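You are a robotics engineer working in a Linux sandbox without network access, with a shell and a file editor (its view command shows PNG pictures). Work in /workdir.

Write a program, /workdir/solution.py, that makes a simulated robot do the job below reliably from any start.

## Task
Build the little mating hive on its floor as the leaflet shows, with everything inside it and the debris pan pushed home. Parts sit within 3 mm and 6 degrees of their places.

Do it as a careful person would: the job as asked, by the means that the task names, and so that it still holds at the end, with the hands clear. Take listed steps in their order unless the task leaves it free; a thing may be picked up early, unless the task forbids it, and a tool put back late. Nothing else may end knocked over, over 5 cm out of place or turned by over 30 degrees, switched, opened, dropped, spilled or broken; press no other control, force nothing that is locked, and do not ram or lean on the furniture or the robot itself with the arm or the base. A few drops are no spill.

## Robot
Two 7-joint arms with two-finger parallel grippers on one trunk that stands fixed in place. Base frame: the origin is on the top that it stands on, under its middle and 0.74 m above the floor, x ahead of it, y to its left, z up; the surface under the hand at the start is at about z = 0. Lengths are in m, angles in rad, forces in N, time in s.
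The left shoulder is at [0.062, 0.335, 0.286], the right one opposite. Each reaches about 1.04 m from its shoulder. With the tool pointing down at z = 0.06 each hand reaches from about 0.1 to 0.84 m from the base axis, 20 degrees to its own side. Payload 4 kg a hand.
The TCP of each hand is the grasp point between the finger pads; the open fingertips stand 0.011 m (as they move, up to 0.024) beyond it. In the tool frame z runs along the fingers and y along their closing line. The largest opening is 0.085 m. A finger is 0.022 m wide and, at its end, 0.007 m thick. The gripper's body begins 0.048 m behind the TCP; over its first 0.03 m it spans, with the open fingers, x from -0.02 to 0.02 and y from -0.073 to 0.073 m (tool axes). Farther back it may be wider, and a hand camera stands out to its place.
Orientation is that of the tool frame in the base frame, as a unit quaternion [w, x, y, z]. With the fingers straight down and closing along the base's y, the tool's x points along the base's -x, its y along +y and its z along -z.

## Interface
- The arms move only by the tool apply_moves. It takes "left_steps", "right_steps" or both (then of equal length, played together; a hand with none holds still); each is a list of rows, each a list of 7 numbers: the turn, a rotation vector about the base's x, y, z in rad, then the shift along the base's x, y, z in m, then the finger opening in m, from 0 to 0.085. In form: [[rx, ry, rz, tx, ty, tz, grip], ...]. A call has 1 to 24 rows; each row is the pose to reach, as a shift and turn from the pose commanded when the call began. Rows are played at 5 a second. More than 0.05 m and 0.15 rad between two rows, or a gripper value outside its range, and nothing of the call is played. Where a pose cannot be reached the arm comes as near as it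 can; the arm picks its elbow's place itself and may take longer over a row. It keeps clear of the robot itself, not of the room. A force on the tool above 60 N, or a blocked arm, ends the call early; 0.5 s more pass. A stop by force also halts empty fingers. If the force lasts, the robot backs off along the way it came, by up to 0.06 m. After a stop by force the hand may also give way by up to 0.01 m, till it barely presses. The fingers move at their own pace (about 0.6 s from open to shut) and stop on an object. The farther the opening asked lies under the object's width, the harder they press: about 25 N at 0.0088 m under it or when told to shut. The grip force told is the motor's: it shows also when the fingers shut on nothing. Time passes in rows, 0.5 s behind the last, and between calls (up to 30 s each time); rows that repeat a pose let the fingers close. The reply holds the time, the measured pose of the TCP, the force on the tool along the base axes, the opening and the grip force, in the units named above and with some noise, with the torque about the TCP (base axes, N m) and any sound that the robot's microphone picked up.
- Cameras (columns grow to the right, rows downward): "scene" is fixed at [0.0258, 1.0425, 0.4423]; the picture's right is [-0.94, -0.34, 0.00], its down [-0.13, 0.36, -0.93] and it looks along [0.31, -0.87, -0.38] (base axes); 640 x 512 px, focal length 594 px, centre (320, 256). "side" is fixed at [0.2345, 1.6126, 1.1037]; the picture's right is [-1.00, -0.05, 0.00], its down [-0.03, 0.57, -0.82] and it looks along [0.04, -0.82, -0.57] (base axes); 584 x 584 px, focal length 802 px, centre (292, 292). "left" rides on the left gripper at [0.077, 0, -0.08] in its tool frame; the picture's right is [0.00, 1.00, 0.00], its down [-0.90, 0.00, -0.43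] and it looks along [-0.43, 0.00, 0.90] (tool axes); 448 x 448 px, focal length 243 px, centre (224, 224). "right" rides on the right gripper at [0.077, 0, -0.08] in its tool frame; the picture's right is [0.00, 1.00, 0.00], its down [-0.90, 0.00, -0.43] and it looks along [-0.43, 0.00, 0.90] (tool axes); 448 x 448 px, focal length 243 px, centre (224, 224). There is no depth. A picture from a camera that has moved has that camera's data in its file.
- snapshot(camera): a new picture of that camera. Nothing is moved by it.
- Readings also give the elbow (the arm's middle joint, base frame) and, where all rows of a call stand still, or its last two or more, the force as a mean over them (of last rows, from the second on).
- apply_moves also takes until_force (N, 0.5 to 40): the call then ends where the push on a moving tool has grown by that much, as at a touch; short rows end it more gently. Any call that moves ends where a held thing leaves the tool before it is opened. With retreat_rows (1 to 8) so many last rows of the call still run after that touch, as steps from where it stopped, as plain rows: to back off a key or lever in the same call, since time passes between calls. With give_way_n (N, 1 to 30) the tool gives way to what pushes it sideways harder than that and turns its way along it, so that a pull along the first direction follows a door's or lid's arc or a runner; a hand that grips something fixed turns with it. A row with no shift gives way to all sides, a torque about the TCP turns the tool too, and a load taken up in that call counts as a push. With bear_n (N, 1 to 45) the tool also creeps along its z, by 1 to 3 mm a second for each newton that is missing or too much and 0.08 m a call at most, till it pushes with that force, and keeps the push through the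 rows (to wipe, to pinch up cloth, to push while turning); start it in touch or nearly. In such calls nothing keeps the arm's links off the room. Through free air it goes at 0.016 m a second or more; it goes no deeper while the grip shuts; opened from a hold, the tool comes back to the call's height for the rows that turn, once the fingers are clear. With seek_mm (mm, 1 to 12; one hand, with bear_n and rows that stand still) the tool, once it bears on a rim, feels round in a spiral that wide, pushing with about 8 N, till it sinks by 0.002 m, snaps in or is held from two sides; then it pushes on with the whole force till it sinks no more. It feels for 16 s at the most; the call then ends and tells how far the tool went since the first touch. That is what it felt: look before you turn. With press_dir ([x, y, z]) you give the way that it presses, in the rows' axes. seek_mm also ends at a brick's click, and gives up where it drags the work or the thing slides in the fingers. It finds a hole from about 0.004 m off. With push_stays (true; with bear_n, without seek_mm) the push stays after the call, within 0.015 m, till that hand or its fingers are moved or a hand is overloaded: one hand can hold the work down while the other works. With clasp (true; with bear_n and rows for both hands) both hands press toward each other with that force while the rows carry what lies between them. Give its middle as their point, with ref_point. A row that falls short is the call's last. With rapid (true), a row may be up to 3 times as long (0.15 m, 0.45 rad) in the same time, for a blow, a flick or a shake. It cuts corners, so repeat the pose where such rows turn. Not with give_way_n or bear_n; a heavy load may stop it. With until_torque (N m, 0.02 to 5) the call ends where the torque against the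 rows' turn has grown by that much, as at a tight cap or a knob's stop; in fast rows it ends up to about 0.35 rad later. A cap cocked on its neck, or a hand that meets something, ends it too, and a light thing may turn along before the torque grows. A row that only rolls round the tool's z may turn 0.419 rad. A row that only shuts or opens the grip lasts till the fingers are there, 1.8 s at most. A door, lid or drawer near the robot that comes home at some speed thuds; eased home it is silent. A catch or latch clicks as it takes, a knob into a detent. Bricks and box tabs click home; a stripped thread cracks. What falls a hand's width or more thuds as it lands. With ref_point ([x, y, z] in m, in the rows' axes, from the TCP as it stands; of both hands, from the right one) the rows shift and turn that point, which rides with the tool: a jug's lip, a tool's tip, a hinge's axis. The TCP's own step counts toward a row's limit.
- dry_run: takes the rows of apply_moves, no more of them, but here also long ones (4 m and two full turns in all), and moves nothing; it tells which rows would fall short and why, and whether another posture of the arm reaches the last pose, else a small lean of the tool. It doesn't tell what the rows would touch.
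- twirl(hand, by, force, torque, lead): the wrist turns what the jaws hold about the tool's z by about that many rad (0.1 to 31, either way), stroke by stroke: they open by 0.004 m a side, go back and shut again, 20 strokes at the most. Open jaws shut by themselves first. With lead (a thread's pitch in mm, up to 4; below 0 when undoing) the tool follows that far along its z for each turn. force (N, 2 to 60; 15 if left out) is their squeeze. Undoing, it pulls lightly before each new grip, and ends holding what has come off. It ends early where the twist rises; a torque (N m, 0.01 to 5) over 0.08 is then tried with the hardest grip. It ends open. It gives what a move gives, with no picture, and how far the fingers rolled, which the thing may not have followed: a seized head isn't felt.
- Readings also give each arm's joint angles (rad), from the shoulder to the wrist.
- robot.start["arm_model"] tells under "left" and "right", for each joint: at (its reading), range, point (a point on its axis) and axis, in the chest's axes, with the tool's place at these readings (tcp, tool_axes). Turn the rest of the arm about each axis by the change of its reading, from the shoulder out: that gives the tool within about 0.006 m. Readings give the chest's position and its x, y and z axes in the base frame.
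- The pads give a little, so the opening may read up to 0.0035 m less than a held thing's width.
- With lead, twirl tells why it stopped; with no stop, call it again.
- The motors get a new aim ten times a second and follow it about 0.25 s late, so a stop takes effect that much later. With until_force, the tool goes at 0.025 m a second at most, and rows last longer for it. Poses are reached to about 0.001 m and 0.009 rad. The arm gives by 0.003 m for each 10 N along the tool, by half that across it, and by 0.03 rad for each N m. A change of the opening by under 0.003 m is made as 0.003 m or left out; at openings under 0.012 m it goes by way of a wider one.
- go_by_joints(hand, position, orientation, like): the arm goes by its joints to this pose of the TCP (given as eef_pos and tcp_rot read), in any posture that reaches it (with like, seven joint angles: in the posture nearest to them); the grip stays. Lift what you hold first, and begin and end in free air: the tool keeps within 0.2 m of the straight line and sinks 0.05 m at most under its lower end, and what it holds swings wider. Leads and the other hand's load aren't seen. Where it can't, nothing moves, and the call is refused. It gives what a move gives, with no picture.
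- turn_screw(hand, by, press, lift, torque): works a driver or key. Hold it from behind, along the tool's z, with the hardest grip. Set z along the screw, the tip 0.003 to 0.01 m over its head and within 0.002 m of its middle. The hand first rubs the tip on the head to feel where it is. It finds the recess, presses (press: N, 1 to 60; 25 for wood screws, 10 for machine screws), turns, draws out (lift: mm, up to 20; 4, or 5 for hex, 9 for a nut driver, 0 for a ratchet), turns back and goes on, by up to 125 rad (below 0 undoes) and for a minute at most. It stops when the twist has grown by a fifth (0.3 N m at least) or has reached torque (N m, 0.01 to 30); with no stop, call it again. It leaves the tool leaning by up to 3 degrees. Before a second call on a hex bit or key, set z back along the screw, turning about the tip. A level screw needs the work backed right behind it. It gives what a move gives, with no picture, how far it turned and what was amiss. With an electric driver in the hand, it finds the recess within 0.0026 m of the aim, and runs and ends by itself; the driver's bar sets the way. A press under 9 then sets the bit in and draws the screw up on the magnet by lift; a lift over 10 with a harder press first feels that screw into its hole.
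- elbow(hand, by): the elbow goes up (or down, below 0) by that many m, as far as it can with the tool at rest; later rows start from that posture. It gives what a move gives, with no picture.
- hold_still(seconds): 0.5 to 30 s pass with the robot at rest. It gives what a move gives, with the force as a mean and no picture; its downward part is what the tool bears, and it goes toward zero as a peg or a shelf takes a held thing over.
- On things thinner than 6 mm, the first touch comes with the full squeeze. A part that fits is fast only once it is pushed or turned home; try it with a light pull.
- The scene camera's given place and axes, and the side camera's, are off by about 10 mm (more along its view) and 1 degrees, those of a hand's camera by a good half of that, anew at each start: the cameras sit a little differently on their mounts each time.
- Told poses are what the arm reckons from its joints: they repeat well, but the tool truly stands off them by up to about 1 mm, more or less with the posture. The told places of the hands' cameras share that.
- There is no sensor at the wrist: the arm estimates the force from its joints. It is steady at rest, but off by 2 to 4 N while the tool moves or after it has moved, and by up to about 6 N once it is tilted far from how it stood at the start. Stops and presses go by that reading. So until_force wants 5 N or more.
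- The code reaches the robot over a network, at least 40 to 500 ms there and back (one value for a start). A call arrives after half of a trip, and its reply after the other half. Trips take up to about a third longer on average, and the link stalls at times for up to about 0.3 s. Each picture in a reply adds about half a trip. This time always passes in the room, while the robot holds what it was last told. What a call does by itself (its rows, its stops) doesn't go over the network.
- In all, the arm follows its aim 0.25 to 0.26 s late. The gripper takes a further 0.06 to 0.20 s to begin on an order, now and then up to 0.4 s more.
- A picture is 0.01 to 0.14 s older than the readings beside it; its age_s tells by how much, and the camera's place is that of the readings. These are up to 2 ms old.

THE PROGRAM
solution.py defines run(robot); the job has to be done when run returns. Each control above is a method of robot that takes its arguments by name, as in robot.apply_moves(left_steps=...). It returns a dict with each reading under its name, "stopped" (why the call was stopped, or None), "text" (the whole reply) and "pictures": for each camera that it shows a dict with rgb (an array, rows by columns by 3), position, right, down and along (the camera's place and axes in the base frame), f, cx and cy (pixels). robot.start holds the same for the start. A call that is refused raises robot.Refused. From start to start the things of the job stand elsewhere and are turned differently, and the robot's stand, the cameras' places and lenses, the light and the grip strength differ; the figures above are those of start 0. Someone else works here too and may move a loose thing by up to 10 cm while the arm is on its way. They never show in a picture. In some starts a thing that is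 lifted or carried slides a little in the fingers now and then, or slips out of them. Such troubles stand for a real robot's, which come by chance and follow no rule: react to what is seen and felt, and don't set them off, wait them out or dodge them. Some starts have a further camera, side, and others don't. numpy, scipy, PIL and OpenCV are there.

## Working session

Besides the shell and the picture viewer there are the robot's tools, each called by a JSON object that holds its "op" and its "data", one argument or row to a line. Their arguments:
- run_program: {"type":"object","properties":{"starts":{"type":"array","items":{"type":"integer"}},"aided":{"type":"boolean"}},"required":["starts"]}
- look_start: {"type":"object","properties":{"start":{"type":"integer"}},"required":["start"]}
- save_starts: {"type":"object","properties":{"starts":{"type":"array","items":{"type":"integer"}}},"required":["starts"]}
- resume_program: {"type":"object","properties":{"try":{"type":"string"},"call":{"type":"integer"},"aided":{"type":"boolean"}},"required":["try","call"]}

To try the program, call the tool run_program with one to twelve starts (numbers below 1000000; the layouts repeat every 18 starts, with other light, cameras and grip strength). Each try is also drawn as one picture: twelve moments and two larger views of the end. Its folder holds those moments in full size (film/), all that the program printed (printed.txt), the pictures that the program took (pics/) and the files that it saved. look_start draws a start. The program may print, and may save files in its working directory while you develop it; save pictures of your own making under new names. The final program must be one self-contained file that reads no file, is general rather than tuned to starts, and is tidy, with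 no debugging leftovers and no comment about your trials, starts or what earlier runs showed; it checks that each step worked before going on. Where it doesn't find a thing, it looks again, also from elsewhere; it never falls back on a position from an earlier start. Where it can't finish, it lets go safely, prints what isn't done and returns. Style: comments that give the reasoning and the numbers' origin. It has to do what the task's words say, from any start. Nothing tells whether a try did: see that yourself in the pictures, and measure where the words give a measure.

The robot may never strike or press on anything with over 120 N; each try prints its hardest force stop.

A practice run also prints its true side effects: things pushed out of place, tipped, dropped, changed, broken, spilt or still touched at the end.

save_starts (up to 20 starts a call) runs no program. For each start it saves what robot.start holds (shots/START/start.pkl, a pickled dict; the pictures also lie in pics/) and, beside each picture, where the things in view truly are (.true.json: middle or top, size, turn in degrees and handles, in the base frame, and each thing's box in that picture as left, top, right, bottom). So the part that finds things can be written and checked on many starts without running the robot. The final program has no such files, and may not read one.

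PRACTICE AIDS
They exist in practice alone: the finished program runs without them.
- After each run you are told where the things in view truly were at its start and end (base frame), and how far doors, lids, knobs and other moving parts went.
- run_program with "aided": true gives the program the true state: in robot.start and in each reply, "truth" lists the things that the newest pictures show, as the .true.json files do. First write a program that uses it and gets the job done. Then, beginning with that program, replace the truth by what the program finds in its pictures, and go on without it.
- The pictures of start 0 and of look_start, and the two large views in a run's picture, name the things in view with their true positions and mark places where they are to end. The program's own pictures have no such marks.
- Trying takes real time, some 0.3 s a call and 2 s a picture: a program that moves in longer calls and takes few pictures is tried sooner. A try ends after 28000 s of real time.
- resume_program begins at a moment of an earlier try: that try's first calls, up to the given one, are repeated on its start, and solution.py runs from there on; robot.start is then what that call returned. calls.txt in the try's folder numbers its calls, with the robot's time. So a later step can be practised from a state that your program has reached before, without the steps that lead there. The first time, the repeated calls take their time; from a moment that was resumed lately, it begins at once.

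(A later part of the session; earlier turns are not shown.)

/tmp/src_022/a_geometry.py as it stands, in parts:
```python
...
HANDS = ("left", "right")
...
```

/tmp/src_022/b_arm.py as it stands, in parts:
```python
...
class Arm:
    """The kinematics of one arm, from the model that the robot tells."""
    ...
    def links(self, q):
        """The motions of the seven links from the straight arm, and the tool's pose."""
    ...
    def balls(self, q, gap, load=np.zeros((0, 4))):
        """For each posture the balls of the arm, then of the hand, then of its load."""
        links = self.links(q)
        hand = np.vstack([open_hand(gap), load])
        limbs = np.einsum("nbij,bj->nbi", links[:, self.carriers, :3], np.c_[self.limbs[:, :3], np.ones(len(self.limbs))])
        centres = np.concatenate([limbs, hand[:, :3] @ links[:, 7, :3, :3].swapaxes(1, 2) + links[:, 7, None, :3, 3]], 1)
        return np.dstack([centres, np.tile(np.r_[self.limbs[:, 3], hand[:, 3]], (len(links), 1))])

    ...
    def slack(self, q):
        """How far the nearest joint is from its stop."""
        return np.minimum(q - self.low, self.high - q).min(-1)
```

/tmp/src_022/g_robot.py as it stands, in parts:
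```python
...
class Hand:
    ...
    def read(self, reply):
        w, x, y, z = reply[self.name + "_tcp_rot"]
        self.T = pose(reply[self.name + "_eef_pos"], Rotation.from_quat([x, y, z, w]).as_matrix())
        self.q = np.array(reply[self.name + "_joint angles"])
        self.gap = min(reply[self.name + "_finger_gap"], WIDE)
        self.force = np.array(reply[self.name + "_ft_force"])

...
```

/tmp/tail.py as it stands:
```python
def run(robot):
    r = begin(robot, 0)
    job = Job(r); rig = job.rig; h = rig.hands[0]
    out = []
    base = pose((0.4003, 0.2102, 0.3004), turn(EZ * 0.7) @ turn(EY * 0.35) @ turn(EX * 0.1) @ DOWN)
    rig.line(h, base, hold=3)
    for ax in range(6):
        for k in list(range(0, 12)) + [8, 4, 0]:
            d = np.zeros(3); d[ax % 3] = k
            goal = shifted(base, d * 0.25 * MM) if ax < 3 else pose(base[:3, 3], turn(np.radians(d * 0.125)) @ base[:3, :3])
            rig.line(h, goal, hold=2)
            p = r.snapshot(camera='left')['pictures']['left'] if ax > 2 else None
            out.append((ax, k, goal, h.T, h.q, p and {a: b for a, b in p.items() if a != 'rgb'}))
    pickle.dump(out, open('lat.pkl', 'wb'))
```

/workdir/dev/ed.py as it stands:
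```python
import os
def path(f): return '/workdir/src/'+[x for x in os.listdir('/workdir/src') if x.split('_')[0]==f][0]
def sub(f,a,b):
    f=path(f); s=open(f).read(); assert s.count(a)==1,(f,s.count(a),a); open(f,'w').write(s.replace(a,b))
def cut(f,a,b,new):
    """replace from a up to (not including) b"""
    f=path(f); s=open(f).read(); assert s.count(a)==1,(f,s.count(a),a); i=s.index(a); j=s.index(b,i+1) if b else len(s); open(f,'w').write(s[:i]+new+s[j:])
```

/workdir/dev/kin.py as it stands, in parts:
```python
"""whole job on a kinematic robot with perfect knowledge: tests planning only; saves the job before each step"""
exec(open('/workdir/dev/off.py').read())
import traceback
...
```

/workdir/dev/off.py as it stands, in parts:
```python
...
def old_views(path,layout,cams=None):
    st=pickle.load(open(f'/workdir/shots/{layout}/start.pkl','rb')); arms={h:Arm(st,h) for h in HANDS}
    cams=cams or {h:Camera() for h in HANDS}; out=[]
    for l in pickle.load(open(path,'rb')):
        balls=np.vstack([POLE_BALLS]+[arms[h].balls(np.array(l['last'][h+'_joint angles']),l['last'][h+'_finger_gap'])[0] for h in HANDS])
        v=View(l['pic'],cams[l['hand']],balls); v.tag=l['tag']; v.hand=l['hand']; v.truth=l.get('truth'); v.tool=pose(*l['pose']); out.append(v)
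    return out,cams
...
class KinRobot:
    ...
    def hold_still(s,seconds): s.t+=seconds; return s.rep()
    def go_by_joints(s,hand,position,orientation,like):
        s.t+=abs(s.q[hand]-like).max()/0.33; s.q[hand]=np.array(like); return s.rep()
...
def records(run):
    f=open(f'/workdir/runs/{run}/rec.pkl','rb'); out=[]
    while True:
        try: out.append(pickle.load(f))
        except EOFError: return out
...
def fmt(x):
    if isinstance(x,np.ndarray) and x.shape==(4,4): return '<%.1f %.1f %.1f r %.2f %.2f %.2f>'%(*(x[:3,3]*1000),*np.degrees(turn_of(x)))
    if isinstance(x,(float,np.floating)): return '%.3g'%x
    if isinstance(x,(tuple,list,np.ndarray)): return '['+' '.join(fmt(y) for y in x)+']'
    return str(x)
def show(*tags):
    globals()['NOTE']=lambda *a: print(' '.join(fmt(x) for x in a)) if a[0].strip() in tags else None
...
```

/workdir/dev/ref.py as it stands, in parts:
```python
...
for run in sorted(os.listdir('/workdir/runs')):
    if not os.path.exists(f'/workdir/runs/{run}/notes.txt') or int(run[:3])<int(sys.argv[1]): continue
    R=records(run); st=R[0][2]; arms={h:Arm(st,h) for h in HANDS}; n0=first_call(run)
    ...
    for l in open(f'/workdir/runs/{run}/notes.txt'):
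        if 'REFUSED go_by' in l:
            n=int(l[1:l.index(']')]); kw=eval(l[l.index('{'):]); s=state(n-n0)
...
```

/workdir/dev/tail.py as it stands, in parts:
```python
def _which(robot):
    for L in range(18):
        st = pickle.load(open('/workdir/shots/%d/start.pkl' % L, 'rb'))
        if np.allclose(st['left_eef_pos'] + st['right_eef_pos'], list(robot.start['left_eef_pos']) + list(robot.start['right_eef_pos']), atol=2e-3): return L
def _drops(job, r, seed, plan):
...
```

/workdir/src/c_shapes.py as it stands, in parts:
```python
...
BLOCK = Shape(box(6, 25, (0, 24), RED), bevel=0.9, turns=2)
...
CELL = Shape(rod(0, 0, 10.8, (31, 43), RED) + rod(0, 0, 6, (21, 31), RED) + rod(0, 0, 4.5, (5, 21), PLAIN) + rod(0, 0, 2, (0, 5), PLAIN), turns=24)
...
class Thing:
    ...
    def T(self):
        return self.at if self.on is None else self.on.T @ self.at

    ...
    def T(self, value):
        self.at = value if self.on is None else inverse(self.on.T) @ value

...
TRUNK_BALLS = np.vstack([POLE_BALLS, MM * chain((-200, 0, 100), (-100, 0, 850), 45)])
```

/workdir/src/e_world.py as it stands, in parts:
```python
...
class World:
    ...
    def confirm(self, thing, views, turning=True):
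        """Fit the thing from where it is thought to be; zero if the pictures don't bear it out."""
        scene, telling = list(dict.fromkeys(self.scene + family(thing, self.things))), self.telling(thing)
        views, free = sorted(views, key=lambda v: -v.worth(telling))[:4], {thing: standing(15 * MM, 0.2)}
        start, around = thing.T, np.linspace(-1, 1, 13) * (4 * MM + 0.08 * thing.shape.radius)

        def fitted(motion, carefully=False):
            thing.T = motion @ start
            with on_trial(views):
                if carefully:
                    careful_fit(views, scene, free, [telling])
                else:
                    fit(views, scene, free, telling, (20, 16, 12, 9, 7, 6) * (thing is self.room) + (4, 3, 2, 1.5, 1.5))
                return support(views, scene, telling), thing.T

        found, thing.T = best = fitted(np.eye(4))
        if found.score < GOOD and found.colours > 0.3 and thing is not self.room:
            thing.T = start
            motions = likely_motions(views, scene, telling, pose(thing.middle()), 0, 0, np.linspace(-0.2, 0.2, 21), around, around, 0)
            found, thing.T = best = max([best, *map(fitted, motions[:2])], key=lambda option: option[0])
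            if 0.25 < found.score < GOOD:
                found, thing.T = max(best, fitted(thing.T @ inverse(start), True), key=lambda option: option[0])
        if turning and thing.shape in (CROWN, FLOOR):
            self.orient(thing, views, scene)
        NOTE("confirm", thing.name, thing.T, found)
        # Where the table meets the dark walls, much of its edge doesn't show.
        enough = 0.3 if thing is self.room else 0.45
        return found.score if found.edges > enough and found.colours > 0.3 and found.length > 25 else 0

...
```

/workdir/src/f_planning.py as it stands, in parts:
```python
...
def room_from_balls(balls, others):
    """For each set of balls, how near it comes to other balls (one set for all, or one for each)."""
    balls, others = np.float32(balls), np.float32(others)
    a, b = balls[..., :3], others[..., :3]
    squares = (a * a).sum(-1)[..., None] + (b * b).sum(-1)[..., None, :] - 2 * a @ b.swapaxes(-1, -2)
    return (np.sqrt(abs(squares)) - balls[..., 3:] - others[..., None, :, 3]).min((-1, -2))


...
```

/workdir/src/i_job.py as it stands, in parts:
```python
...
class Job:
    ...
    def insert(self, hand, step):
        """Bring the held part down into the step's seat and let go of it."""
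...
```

View /tmp/s.png

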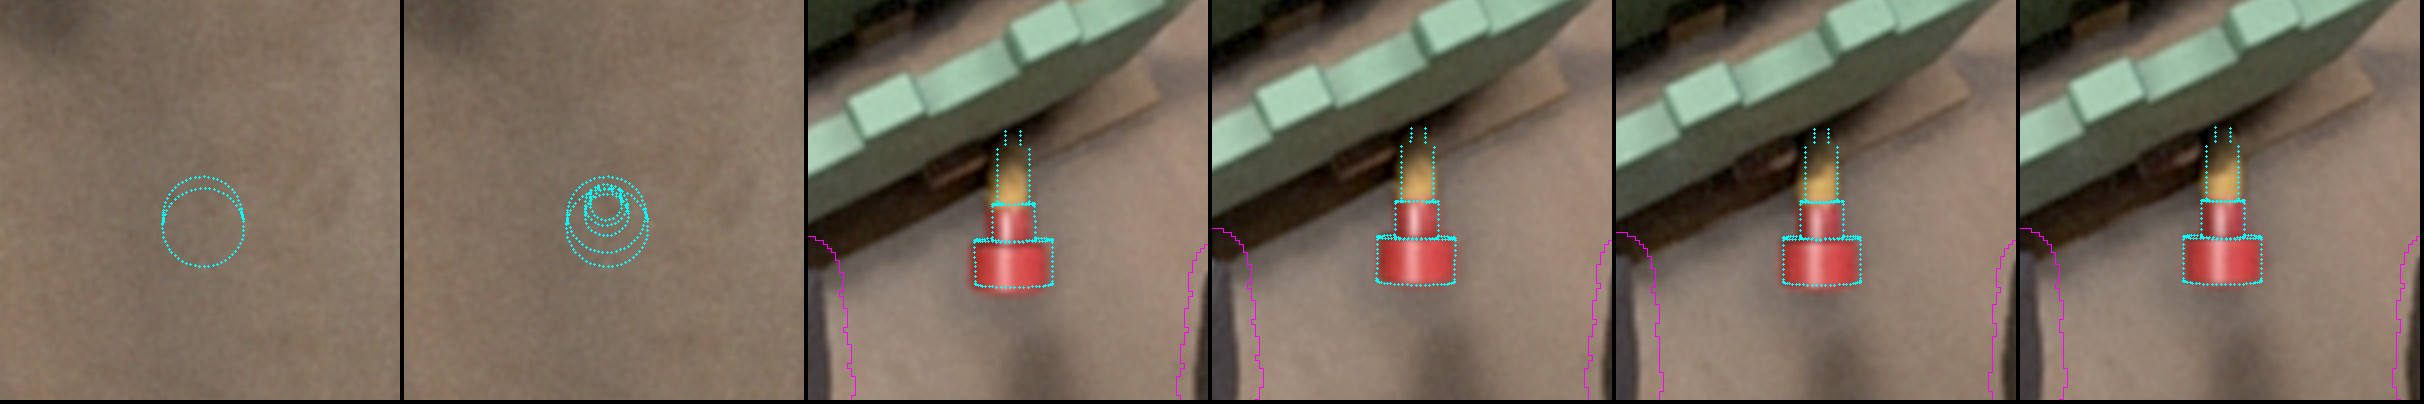

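```bash
cd /workdir; python3 - <<'E'
import sys; sys.path.insert(0,'dev')
from ed import *
sub('e','''        # Where the table meets the dark walls, much of its edge doesn't show.
        enough = 0.3 if thing is self.room else 0.45
''','''        # Where the table meets the dark walls, much of its edge doesn't show; in deep shade paint has to speak for a thing.
        enough = 0.3 if thing is self.room or not turning and found.colours > 0.9 and thing.shape in (CELL, BLOCK) else 0.45
''')
E
cat src/b_arm.py | sed -n 1,60p; cat > /tmp/a.py <<'E'
exec(open('/workdir/dev/off.py').read())
import re
for run in sorted(os.listdir('/workdir/runs')):
    if run[:3]<'019' or not os.path.exists(f'/workdir/runs/{run}/notes.txt'): continue
    ref=[(int(re.match(r'\[(\d+)',l)[1]),eval(l[l.index('{'):])) for l in open(f'/workdir/runs/{run}/notes.txt') if 'REFUSED go_by' in l and '{' in l]
    R=records(run); st=R[0][2]; arms={h:Arm(st,h) for h in HANDS}
    def info(last,kw):
        h=kw['hand']; o=HANDS[1-HANDS.index(h)]; q=np.linspace(last[h+'_joint angles'],kw['like'],30); A=arms[h]; nl=len(A.limbs); c=(A.carriers==0).sum()
        b=A.balls(q,min(.085,last[h+'_finger_gap'])); ob=arms[o].balls(np.array(last[o+'_joint angles']),min(.085,last[o+'_finger_gap']))[0]
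        r=np.array([room_from_balls(b[:,nl:],ob[nl:]),room_from_balls(b[:,nl:],ob[:nl]),room_from_balls(b[:,c:nl],ob),room_from_balls(b[:,c:],TRUNK_BALLS),room_from_balls(b[:,(A.carriers<=3).sum():],b[:,:(A.carriers<=1).sum()])])*1000
        return r.min(1).round().astype(int),r[:,0].round().astype(int),r[:,-1].round().astype(int),round(A.slack(q).min(),2),round(abs(q[-1]-q[0]).max(),2)
    for n,kw in ref:
        k=n
        while 'left_eef_pos' not in R[k][2]: k-=1
        print(run,n,kw['hand'],*info(R[k][2],kw))
    last=st; ok=[]
    for name,kw,rep in R[1:]:
        if name=='go_by_joints': ok.append(info(last,kw)[0])
        if 'left_eef_pos' in rep: last=rep
    if ok and ref: print('   ok min',np.min(ok,0),np.sort(np.array(ok)[:,0])[:6])
E
python3 /tmp/a.py 2>&1 | tail -40
```

```text
# ----------------------------------------------------------------------------
# The arms.  All functions work on stacks of postures at once.
# ----------------------------------------------------------------------------
def spins(axis, angles):
    """Rotation matrices about one axis, by Rodrigues' formula."""
    K = np.cross(np.eye(3), axis)
    angles = np.asarray(angles, float)[..., None, None]
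    return np.eye(3) + np.sin(angles) * K + (1 - np.cos(angles)) * (K @ K)


def euler_zyz(R, flipped):
    """The angles of Rz Ry Rz = R: the set with the small first turn, or the other."""
    angles = np.stack([np.arctan2(R[:, 1, 2], R[:, 0, 2]), np.arccos(np.clip(R[:, 2, 2], -1, 1)),
                       np.arctan2(R[:, 2, 1], -R[:, 2, 0])], 1)
    other = wrap(angles * [1, -1, 1] + [np.pi, 0, np.pi])
    return np.where(flipped(angles)[:, None], other, angles)


class Arm:
    """The kinematics of one arm, from the model that the robot tells."""

    def __init__(self, start, hand):
        model = start["arm_model"][hand]
        chest = pose(start["chest position"], np.array(start["chest axes"]).T)
        points = carry(chest, np.array(model["point"]))
        axes = unit(np.array(model["axis"]) @ chest[:3, :3].T)
        tool = chest @ pose(model["tcp"], Rotation.from_matrix(np.array(model["tool_axes"]).T).as_matrix())
        # Turn every joint back to zero, where the arm stands straight up.
        for j in reversed(range(7)):
            R = turn(-model["at"][j] * axes[j])
            back = pose(points[j] - R @ points[j], R)
            points[j + 1:], axes[j + 1:], tool = carry(back, points[j + 1:]), axes[j + 1:] @ R.T, back @ tool
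        self.points, self.axes, self.straight = points, axes, tool
        self.signs = np.sign(axes.sum(1))
        self.low, self.high = np.array(model["range"]).T
        self.shoulder = np.array([*points[0, :2], points[1, 2]])
        self.upper, self.fore, self.wrist = np.diff([*points[[1, 3, 5], 2], tool[2, 3]])
        # Column, upper arm, forearm and wrist, each with the link that carries it; the
        # joints between them are thicker.  The flange lies 0.15 m behind the TCP.
        shoulder, elbow, wrist = (np.array([points[j - 1, 0], points[j - 1, 1] / 2 + points[j + 1, 1] / 2, points[j, 2]]) for j in (1, 3, 5))
        limbs = [(0, chain([*points[0, :2], 0.02], shoulder, 0.050)), (0, chain(shoulder, shoulder, 0.062)),
                 (1, chain(shoulder, elbow, 0.051)[1:-1]), (2, chain(elbow, elbow, 0.062)),
                 (3, chain(elbow, wrist, 0.047)[1:-1]), (4, chain(wrist, wrist, 0.052)),
                 (5, chain(wrist, carry(tool, -0.16 * EZ), 0.042)[1:])]
        self.limbs = np.vstack([balls for _, balls in limbs])
        self.carriers = np.concatenate([[link] * len(balls) for link, balls in limbs])

    def links(self, q):
        """The motions of the seven links from the straight arm, and the tool's pose."""
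        q = np.atleast_2d(q)
        out = np.zeros((len(q), 8, 4, 4))
        out[..., 3, 3] = 1
        for j in range(7):
            out[:, j, :3, :3] = R = spins(self.axes[j], q[:, j])
            out[:, j, :3, 3] = self.points[j] - R @ self.points[j]
            if j:
                out[:, j] = out[:, j - 1] @ out[:, j]
        out[:, 7] = out[:, 6] @ self.straight
        return out

   ok min [ 37  16  17   2 116] [37 38 46 50 51 54]
020_start1 227 left [467  42 116 -20 223] [467  42 116  -1 223] [530 144 211 -20 237] 0.34 0.56
020_start1 335 left [469  32 101 -64 192] [469 213 190 212 192] [624  46 164 -64 221] 0.38 3.3
020_start1 341 left [532  42 147 -68 208] [532  47 154 -11 208] [601  65 165 -68 228] 0.82 0.56
020_start1 341 left [532  47 153 -69 208] [532  47 154 -11 208] [606  78 171 -69 217] 0.82 0.23
020_start1 341 left [529  47 154 -39 208] [532  47 154 -11 208] [631 346 426 -11 222] 0.34 1.04
020_start1 341 left [532  47 154 -71 208] [532  47 154 -11 208] [595  86 173 -71 216] 0.82 0.37
   ok min [ 35  11  10 -11  41] [35 42 46 64 66 67]
020_start5 373 left [199  62 131 -39 216] [199  62 131 115 216] [469 244 345 -39 238] 0.34 0.62
   ok min [ 31  16  19 -85  94] [31 31 33 34 35 36]
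020_start6 146 left [175   6  25 101 202] [175 186  48 150 202] [283   6  25 101 219] 0.72 0.39
020_start6 149 left [314   6  25  82 212] [315  49  69  82 212] [314   6  25 101 219] 0.92 0.24
020_start6 149 left [315   9  33  70 212] [315  49  69  82 212] [332   9  33  70 218] 0.92 0.17
020_start6 152 left [253   9  33  28 210] [253  84 157  28 210] [293   9  33  70 218] 0.86 0.91
020_start6 154 left [329   6  28  28 210] [329  85 154  28 210] [351   6  28 126 220] 0.86 0.41
020_start6 157 left [167   6  26  28 210] [192  85 133  28 210] [171   6  26 101 219] 0.86 0.65
020_start6 159 left [188   6  26  28 210] [192  85 133  28 210] [200   6  26 101 219] 0.86 2.49
020_start6 163 left [232   5  67  27 210] [232  84 157  28 210] [247   5  67  27 222] 0.78 2.1
020_start6 163 left [171  84 157 -29 210] [232  84 157  28 210] [194 227 248 -19 222] 0.34 0.61
   ok min [32 47 35 30 54] [32 33 59 62 67 67]
020_start9 209 left [ 69  99  63  23 186] [ 80  99  71  38 211] [ 83 139  63  24 186] 0.33 1.63
020_start9 389 right [157  41 103 -22 185] [161  65 103  78 185] [263  89 166 -22 211] 0.55 1.04
020_start9 389 right [159  42 103 -30 185] [161  65 103  78 185] [269 100 176 -30 209] 0.55 1.16
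020_start9 434 right [376  31 126 -59 212] [376  91 159 106 212] [473  42 152 -59 215] 0.91 0.88
020_start9 435 right [405  30 122 -62 214] [405  55 133  45 214] [476  42 155 -62 225] 0.9 0.45
020_start9 435 right [404  32 117 -66 214] [405  55 133  45 214] [473  59 163 -66 231] 0.8 1.34
   ok min [ 23  12  28 -62  40] [23 46 56 62 63 64]
022_start13 136 left [134 236 244 321 193] [345 324 279 321 238] [134 240 244 335 193] 0.31 1.84
   ok min [42 23 -5 76 54] [42 51 54 55 58 62]
022_start5 194 right [156 245 148 317 210] [327 452 229 319 210] [156 245 148 317 212] 0.42 3.81
022_start5 303 right [215  96  56 197 223] [339  96  56 197 248] [294 294 305 255 223] 0.28 2.16
   ok min [40 39 32 99 45] [40 41 46 48 48 58]
022_start6 397 left [217 358 253 331 126] [452 586 255 336 126] [217 358 253 331 149] 0.12 2.11
022_start6 402 right [232 303 239 291 186] [232 303 239 291 221] [249 350 340 320 186] 0.35 1.69
022_start6 402 left [224 236 280 239 154] [232 239 303 239 154] [297 317 366 337 181] 0.31 1.12
022_start6 402 left [232 239 303 239 108] [232 239 303 239 154] [340 353 433 337 108] 0.13 1.27
022_start6 407 right [136 274 278 316 135] [250 381 352 316 135] [140 278 282 326 135] 0.24 0.93
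022_start6 416 right [121 250 253 323 171] [225 314 267 323 203] [129 261 264 325 171] 0.16 0.67
022_start6 417 left [141 186 266 248 115] [147 199 266 248 115] [190 219 331 281 120] 0.16 0.92
   ok min [22 17 28 33 24] [22 42 56 57 60 63]
```

```bash
cd /workdir; cat > /tmp/a.py <<'E'
exec(open('/workdir/dev/off.py').read())
import re
allok=[]
for run in sorted(os.listdir('/workdir/runs')):
    if run[:3]<'021' and run!='020_start9' or not os.path.exists(f'/workdir/runs/{run}/notes.txt'): continue
    ref=[(int(re.match(r'\[(\d+)',l)[1]),eval(l[l.index('{'):])) for l in open(f'/workdir/runs/{run}/notes.txt') if 'REFUSED go_by' in l and '{' in l]
    R=records(run); st=R[0][2]; arms={h:Arm(st,h) for h in HANDS}
    def info(last,kw):
        h=kw['hand']; q=np.linspace(last[h+'_joint angles'],kw['like'],30); A=arms[h]; nl=len(A.limbs)
        b=A.balls(q,min(.085,last[h+'_finger_gap'])); T=A.links(q)[:,7]
        r=room_from_balls(b[:,nl:],b[:,:nl][:,A.carriers==3])*1000
        return r.min(),r[0],r[-1],T[:,2,2].max(),T[-1,2,2],abs(q[-1,5]),abs(q[:,5]).min()
    for n,kw in ref:
        k=n
        while 'left_eef_pos' not in R[k][2]: k-=1
        if run[:3]=='022' or n==209: print(run,n,kw['hand'],fmt(info(R[k][2],kw)),np.round(R[k][2][kw['hand']+'_joint angles'],2),np.round(kw['like'],2),np.round(kw['position'],2))
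    last=st
    for name,kw,rep in R[1:]:
        if name=='go_by_joints': allok.append(info(last,kw))
        if 'left_eef_pos' in rep: last=rep
print(len(allok)); print(np.percentile(allok,[0,.3,1,5,50,95,99,100],axis=0).round(2)); print(A.low if 0 else arms['left'].low,arms['left'].high)
E
python3 /tmp/a.py 2>&1 | tail -40
```

```text
020_start9 209 left [76.2 88.6 76.2 -0.416 -0.416 1.71 1.61] [ 1.78  0.74 -0.02  1.52  0.39  1.61 -0.54] [ 1.8   1.    0.    1.51  0.44  1.71 -2.17] [0.12 0.02 0.13]
022_start13 136 left [79.7 85.1 80.6 -0.171 -0.171 1.63 1.63] [-0.36  0.4   0.02  0.85 -0.01  1.71 -0.9 ] [-0.42  1.08  0.    1.64 -0.96  1.63 -2.74] [0.46 0.23 0.14]
022_start5 194 right [81.4 108 81.4 -0.331 -0.331 1.62 0.986] [ 0.14  0.49 -0.02  1.66  0.02  0.99  1.18] [ 0.26  0.45  0.    1.59 -1.16  1.62 -2.63] [0.37 0.05 0.42]
022_start5 303 right [94.5 102 94.5 -0.928 -0.928 1.33 1.2] [ 1.36  1.32 -0.04  0.31  0.1   1.2  -0.19] [ 0.82  0.23  0.    1.32 -0.28  1.33 -2.35] [0.33 0.09 0.41]
022_start6 397 left [76.2 76.2 85.5 -0.0612 -0.0612 1.71 1.71] [-0.55  0.91  0.3   1.58 -0.16  1.92 -1.03] [-0.74  0.71 -0.47  1.92 -0.75  1.71  1.08] [0.33 0.21 0.34]
022_start6 402 right [76.3 121 76.3 0.359 0.359 1.7 0.002] [ 0.56  0.34 -0.02  1.37  0.59 -0.   -0.31] [-0.04  0.44  0.01  1.97  1.15 -1.7   0.6 ] [ 0.53 -0.07  0.54]
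022_start6 402 left [75.9 98 75.9 0.157 0.157 1.73 1.21] [-0.36 -0.11  0.04  2.19 -1.26  1.21 -2.62] [-0.54  1.01 -0.36  1.66 -1.05  1.73 -2.23] [0.48 0.19 0.3 ]
022_start6 402 left [85.6 98 85.6 0.155 0.155 1.71 1.21] [-0.36 -0.11  0.04  2.19 -1.26  1.21 -2.62] [-0.57  0.93  0.    2.41 -1.46  1.71 -1.35] [0.44 0.21 0.28]
022_start6 407 right [85.4 105 85.4 0.326 0.326 1.72 1.03] [-0.05  0.23  0.    2.29  1.22 -1.03 -0.82] [-0.05  1.16 -0.3   2.27  1.3  -1.72 -1.47] [0.42 0.01 0.27]
022_start6 416 right [59.8 99.1 59.8 0.131 0.131 1.88 1.23] [ 0.09  0.67  0.04  1.8  -0.59  1.23 -2.08] [ 0.04  1.05  0.    1.6  -1.26  1.88 -2.53] [ 0.44 -0.03  0.26]
022_start6 417 left [115 120 115 -0.46 -0.46 0.627 0.00896] [ 1.06 -0.05  0.02  2.38  1.4   0.3  -0.36] [ 0.51 -0.17  0.12  2.36  1.58 -0.63  0.23] [0.35 0.01 0.38]
2261
[[ 60.03  60.13  60.03  -1.    -1.     0.     0.  ]
 [ 62.62  63.29  70.6   -1.    -1.     0.28   0.  ]
 [ 68.25  70.86  72.51  -1.    -1.     0.45   0.25]
 [ 72.82  73.03  73.29  -1.    -1.     0.75   0.61]
 [ 87.98  94.28  94.55  -0.88  -0.93   1.43   1.27]
 [106.95 113.29 113.44  -0.47  -0.56   1.74   1.74]
 [113.54 118.55 118.53  -0.27  -0.33   1.86   1.74]
 [119.84 121.43 121.43   0.06   0.06   2.     1.87]]
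[-3.0543 -2.1991 -3.0543  0.0349 -3.0543 -2.042  -3.0543] [3.0543 2.1991 3.0543 2.5307 3.0543 2.042  3.0543]
```

```bash
cd /workdir; ls; wc -l src/*.py; cat dev/cfg.txt; cat dev/mk.sh; cat dev/tail.py; cat dev/hook.py; cat dev/b.sh
```

```text
__pycache__
dev
pics
runs
shots
solution.py
src
start0
   104 src/a_geometry.py
   115 src/b_arm.py
   289 src/c_shapes.py
   477 src/d_vision.py
   109 src/dd_hunt.py
   238 src/e_world.py
   267 src/f_planning.py
   249 src/g_robot.py
   256 src/h_transfer.py
   841 src/i_job.py
  2945 total
{'upto':15,'drops':{0:[-1,-2,-3,-4,-5],1:[-1,-2,-4,-5,-3],6:[-1,-5,-6,-4,-3],5:[5,6,-7,-8,-9,-10],9:[5,-6,-7,-8,-9],13:[5,6,-9,-10,-7,-8],2:[-0.5,-1,-12,-13,-14],17:[-1,-8,-12,-13,-14]}}
#!/bin/bash
# usage: mk.sh tail.py  -> solution.py = src + hooks + tail
cd /workdir; cat src/*.py dev/hook.py "$@" > solution.py; python3 -m py_compile solution.py && wc -l solution.py
def _which(robot):
    for L in range(18):
        st = pickle.load(open('/workdir/shots/%d/start.pkl' % L, 'rb'))
        if np.allclose(st['left_eef_pos'] + st['right_eef_pos'], list(robot.start['left_eef_pos']) + list(robot.start['right_eef_pos']), atol=2e-3): return L
def _drops(job, r, seed, plan):
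    """do some steps only; those listed as negative or -0.5 (pan) lose their part once on its way"""
    rng = np.random.default_rng(seed); rig, world = job.rig, job.world; armed = []; take = Job.take
    def dropping(s, part, tr):
        take(s, part, tr); hand = tr.hand
        if not armed or part.shape is not armed[0] or not tr.give: return
        armed.clear(); rig.make_way(hand, tr.give.postures)
        route = rig.space(hand).route(hand.q, tr.give.postures[-1], 0.45)
        if route: rig.swing(hand, hand.q + (route[0] - hand.q) * min(1, rng.uniform(0.03, 0.16) / np.linalg.norm((route[0] - hand.q) * LEVERS)))
        NOTE('DROP', part.name, part.T); g = hand.grip
        rig.jaws(hand, min(WIDE, hand.gap + 0.005)); rig.jaws(hand, g)
        raise Trouble('dropped on purpose')
    Job.take = dropping
    lf = Job.look_for
    def look_for(s, thing):
        try: lf(s, thing)
        finally: NOTE('truth', [(t['name'], t['centre'], t['yaw'], t.get('tilt')) for t in r.truth if t.get('tilt', 0) > 3 or math.dist(t['centre'], thing.middle()) < 0.03], 'mine', thing.middle())
    Job.look_for = look_for
    job.persist(job.settle_floor)
    for k in plan:
        step = STEPS[int(abs(k))]; armed[:] = [step.shape] * (k < 0)
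        try:
            job.persist(job.place_pan) if step.shape is PAN else job.persist(job.place, step)
            checkpoint(job, 'after ' + job.built[-1].name)
        except Exception as e:
            NOTE('SKIP', k, traceback.format_exc()[-400:]); save_job(job, 'fail_%d.pkl' % r.n); print('skip', k, e)
            h = job.holder()
            if h: job.let_go(h, WIDE, None)
            for p in job.unplaced(step.shape):
                if p.on is None: job.built.append(p); world.admit(p)
def run(robot):
    cfg = eval(open('/workdir/dev/cfg.txt').read())
    resumed = robot.start.get('time_s', 0) > 0
    L = None if resumed else _which(robot)
    r = begin(robot, cfg['call'] if resumed else 0)
    NOTE('cwd', os.getcwd(), 'layout', L)
    try:
        if resumed:
            job = load_job('/workdir/runs/%s/ck_%d.pkl' % (cfg['try'], cfg['call']), r)
            for h in job.rig.hands: h.read(robot.start)
        else:
            job = Job(r); job.persist(job.survey)
            for t in job.world.scene: NOTE('is', t.name, t.T)
            for h in job.rig.hands: NOTE(h.name, h.camera.error * 1000)
            checkpoint(job, 'survey')
        if L in cfg.get('drops', []):
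            return _drops(job, r, L + cfg.get('seed', 0), cfg['drops'][L])
        for step in STEPS[len(job.built):cfg.get('upto', 15)]:
            job.persist(job.place_pan) if step.shape is PAN else job.persist(job.place, step)
            checkpoint(job, 'after ' + job.built[-1].name)
        print('DONE', len(job.built))
    except Exception as e:
        NOTE(traceback.format_exc()); print('FAILED', e)
        save_job(job, 'fail.pkl')
    try: job.stand_back()
    except Exception as e: NOTE(traceback.format_exc())

# ======== development hooks (not part of the final program) ========
import pickle, time, os, sys, io, traceback
np.set_printoptions(precision=4, suppress=True, linewidth=200)
_F = None; _J = [None]
def NOTE(*a):
    def f(x):
        if isinstance(x, np.ndarray) and x.shape == (4, 4): return '<%.1f %.1f %.1f yaw %.2f tilt %.2f>' % (*(x[:3, 3] * 1000), np.degrees(yaw_of(x)), np.degrees(np.arccos(min(1, abs(x[2, 2])))))
        if isinstance(x, (float, np.floating)): return '%.3g' % x
        return str(x)
    if _F: _F.write('[%d] ' % _R.n + ' '.join(f(x) for x in a) + '\n'); _F.flush()
class Rec:
    def __init__(s, r, n=0):
        s.r = r; s.start = r.start; s.Refused = r.Refused; s.n = n; s.truth = {}; s.f = open('rec.pkl', 'wb')
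        s.dump(('start', {}, {k: v for k, v in r.start.items() if k != 'pictures'}))
    def dump(s, x):
        if s.f: pickle.dump(x, s.f); s.f.flush()
    def __getattr__(s, name):
        def call(**kw):
            s.n += 1
            try: rep = getattr(s.r, name)(**kw)
            except s.Refused as e:
                s.n -= 1; NOTE('REFUSED', name, e, kw if name == 'go_by_joints' else ''); raise
            s.dump((name, kw, {**rep, 'pictures': {c: {k: v for k, v in p.items() if k != 'rgb'} for c, p in rep.get('pictures', {}).items()}}))
            if rep.get('stopped'): NOTE('stopped', name, rep['stopped'])
            if 'truth' in rep: s.truth = rep['truth']
            s.last = rep
            return rep
        return call
_SHAPES = {k: v for k, v in list(globals().items()) if isinstance(v, Shape)}
def save_job(job, name):
    class P(pickle.Pickler):
        def persistent_id(s, o):
            if isinstance(o, Rec): return 'robot'
            if isinstance(o, Shape):
                for k, v in _SHAPES.items():
                    if v is o: return k
            if isinstance(o, type) and globals().get(o.__name__) is o: return o.__name__
    with open(name, 'wb') as f: P(f).dump(job)
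def load_job(name, robot):
    class U(pickle.Unpickler):
        def persistent_load(s, k): return robot if k == 'robot' else globals()[k]
    _J[0] = U(open(name, 'rb')).load(); return _J[0]
def checkpoint(job, tag):
    NOTE('CHECKPOINT', tag, 'cpu %.0f' % time.process_time(), 'wall %.0f' % (time.time() - _T0)); save_job(job, 'ck_%d.pkl' % _R.n)
def begin(robot, n=0):
    global _F, _R, _T0
    _F = open('notes.txt', 'w'); _R = Rec(robot, n); _T0 = time.time()
    return _R
def _wrap():
    m, p, l = Job.measure, Rig.picture, Job.locate
    def picture(s, hand):
        v = p(s, hand); v.n = _R.n; return v
    def measure(s, views, part, host=GROUND, *a):
        if _F: save_job((s, [v.n for v in views], part, None if host is GROUND else host), 'm_%d.pkl' % _R.n)
        return m(s, views, part, host, *a)
    def locate(s, hand, part):
        if _F: save_job((s, [_R.n + 2], part, None), 'l_%d.pkl' % (_R.n + 2))
        return l(s, hand, part)
    h = World.hunt
    def hunt(s, part, views, reach):
        if _F: save_job((_J[0], [v.n for v in views], part, None), 'h_%d.pkl' % _R.n)
        return h(s, part, views, reach)
    i = Job.__init__
    def init(s, robot): i(s, robot); _J[:] = [s]
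    Job.measure, Rig.picture, Job.locate, World.hunt, Job.__init__ = measure, picture, locate, hunt, init
_wrap()
#!/bin/bash
# brief log: b.sh run [from] [to]
awk -v a=${2:-43} -v b=${3:-99999} '{n=substr($1,2)+0} n>=a && n<=b' /workdir/runs/$1/notes.txt | grep -E "^\[[0-9]+\] (TROUBLE|DROP|PASS|TAKE|hunt|CHECKPOINT|REFUSED|Trace)" | python3 -c "
import sys,re
out=[]
for l in sys.stdin:
    l=l.strip(); n,k,r=(l.split(' ',2)+[''])[:3]
    if k=='TAKE': m=re.match(r'(.*) (left|right) lean (\S+) .*open (\S+) cost (\S+)',r); r='%s%.0f o%s c%s'%(m[2][0],float(m[3]),m[4],m[5]); k='take'
    elif k=='hunt': m=re.match(r'(.*) <.*tilt (\S+)> \[ *(\S+)',r); r='%s t%.0f %.2f'%(m[1].split()[0],float(m[2]),float(m[3]))
    elif k=='PASS': r=''
    elif k=='REFUSED': r=r[:40]; k='!REF'
    elif k=='DROP': r=r.split(' <')[0]
    elif k=='CHECKPOINT': k='OK'; r=r.split(' cpu')[0][6:]
    elif k=='TROUBLE':
        if 'on purpose' in r: continue
        k='!'; r=re.sub(r'\(stopped.*?: (.{18}).*',r'(\1)',r.replace('the ',''))[:60]
    s=(k+' '+r).strip()
    if out and out[-1][1]==s: out[-1][2]+=1
    else: out.append([n,s,1])
print('; '.join((n if s[0] in '!DP' else '')+s+(' x%d'%c if c>1 else '') for n,s,c in out))"
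```

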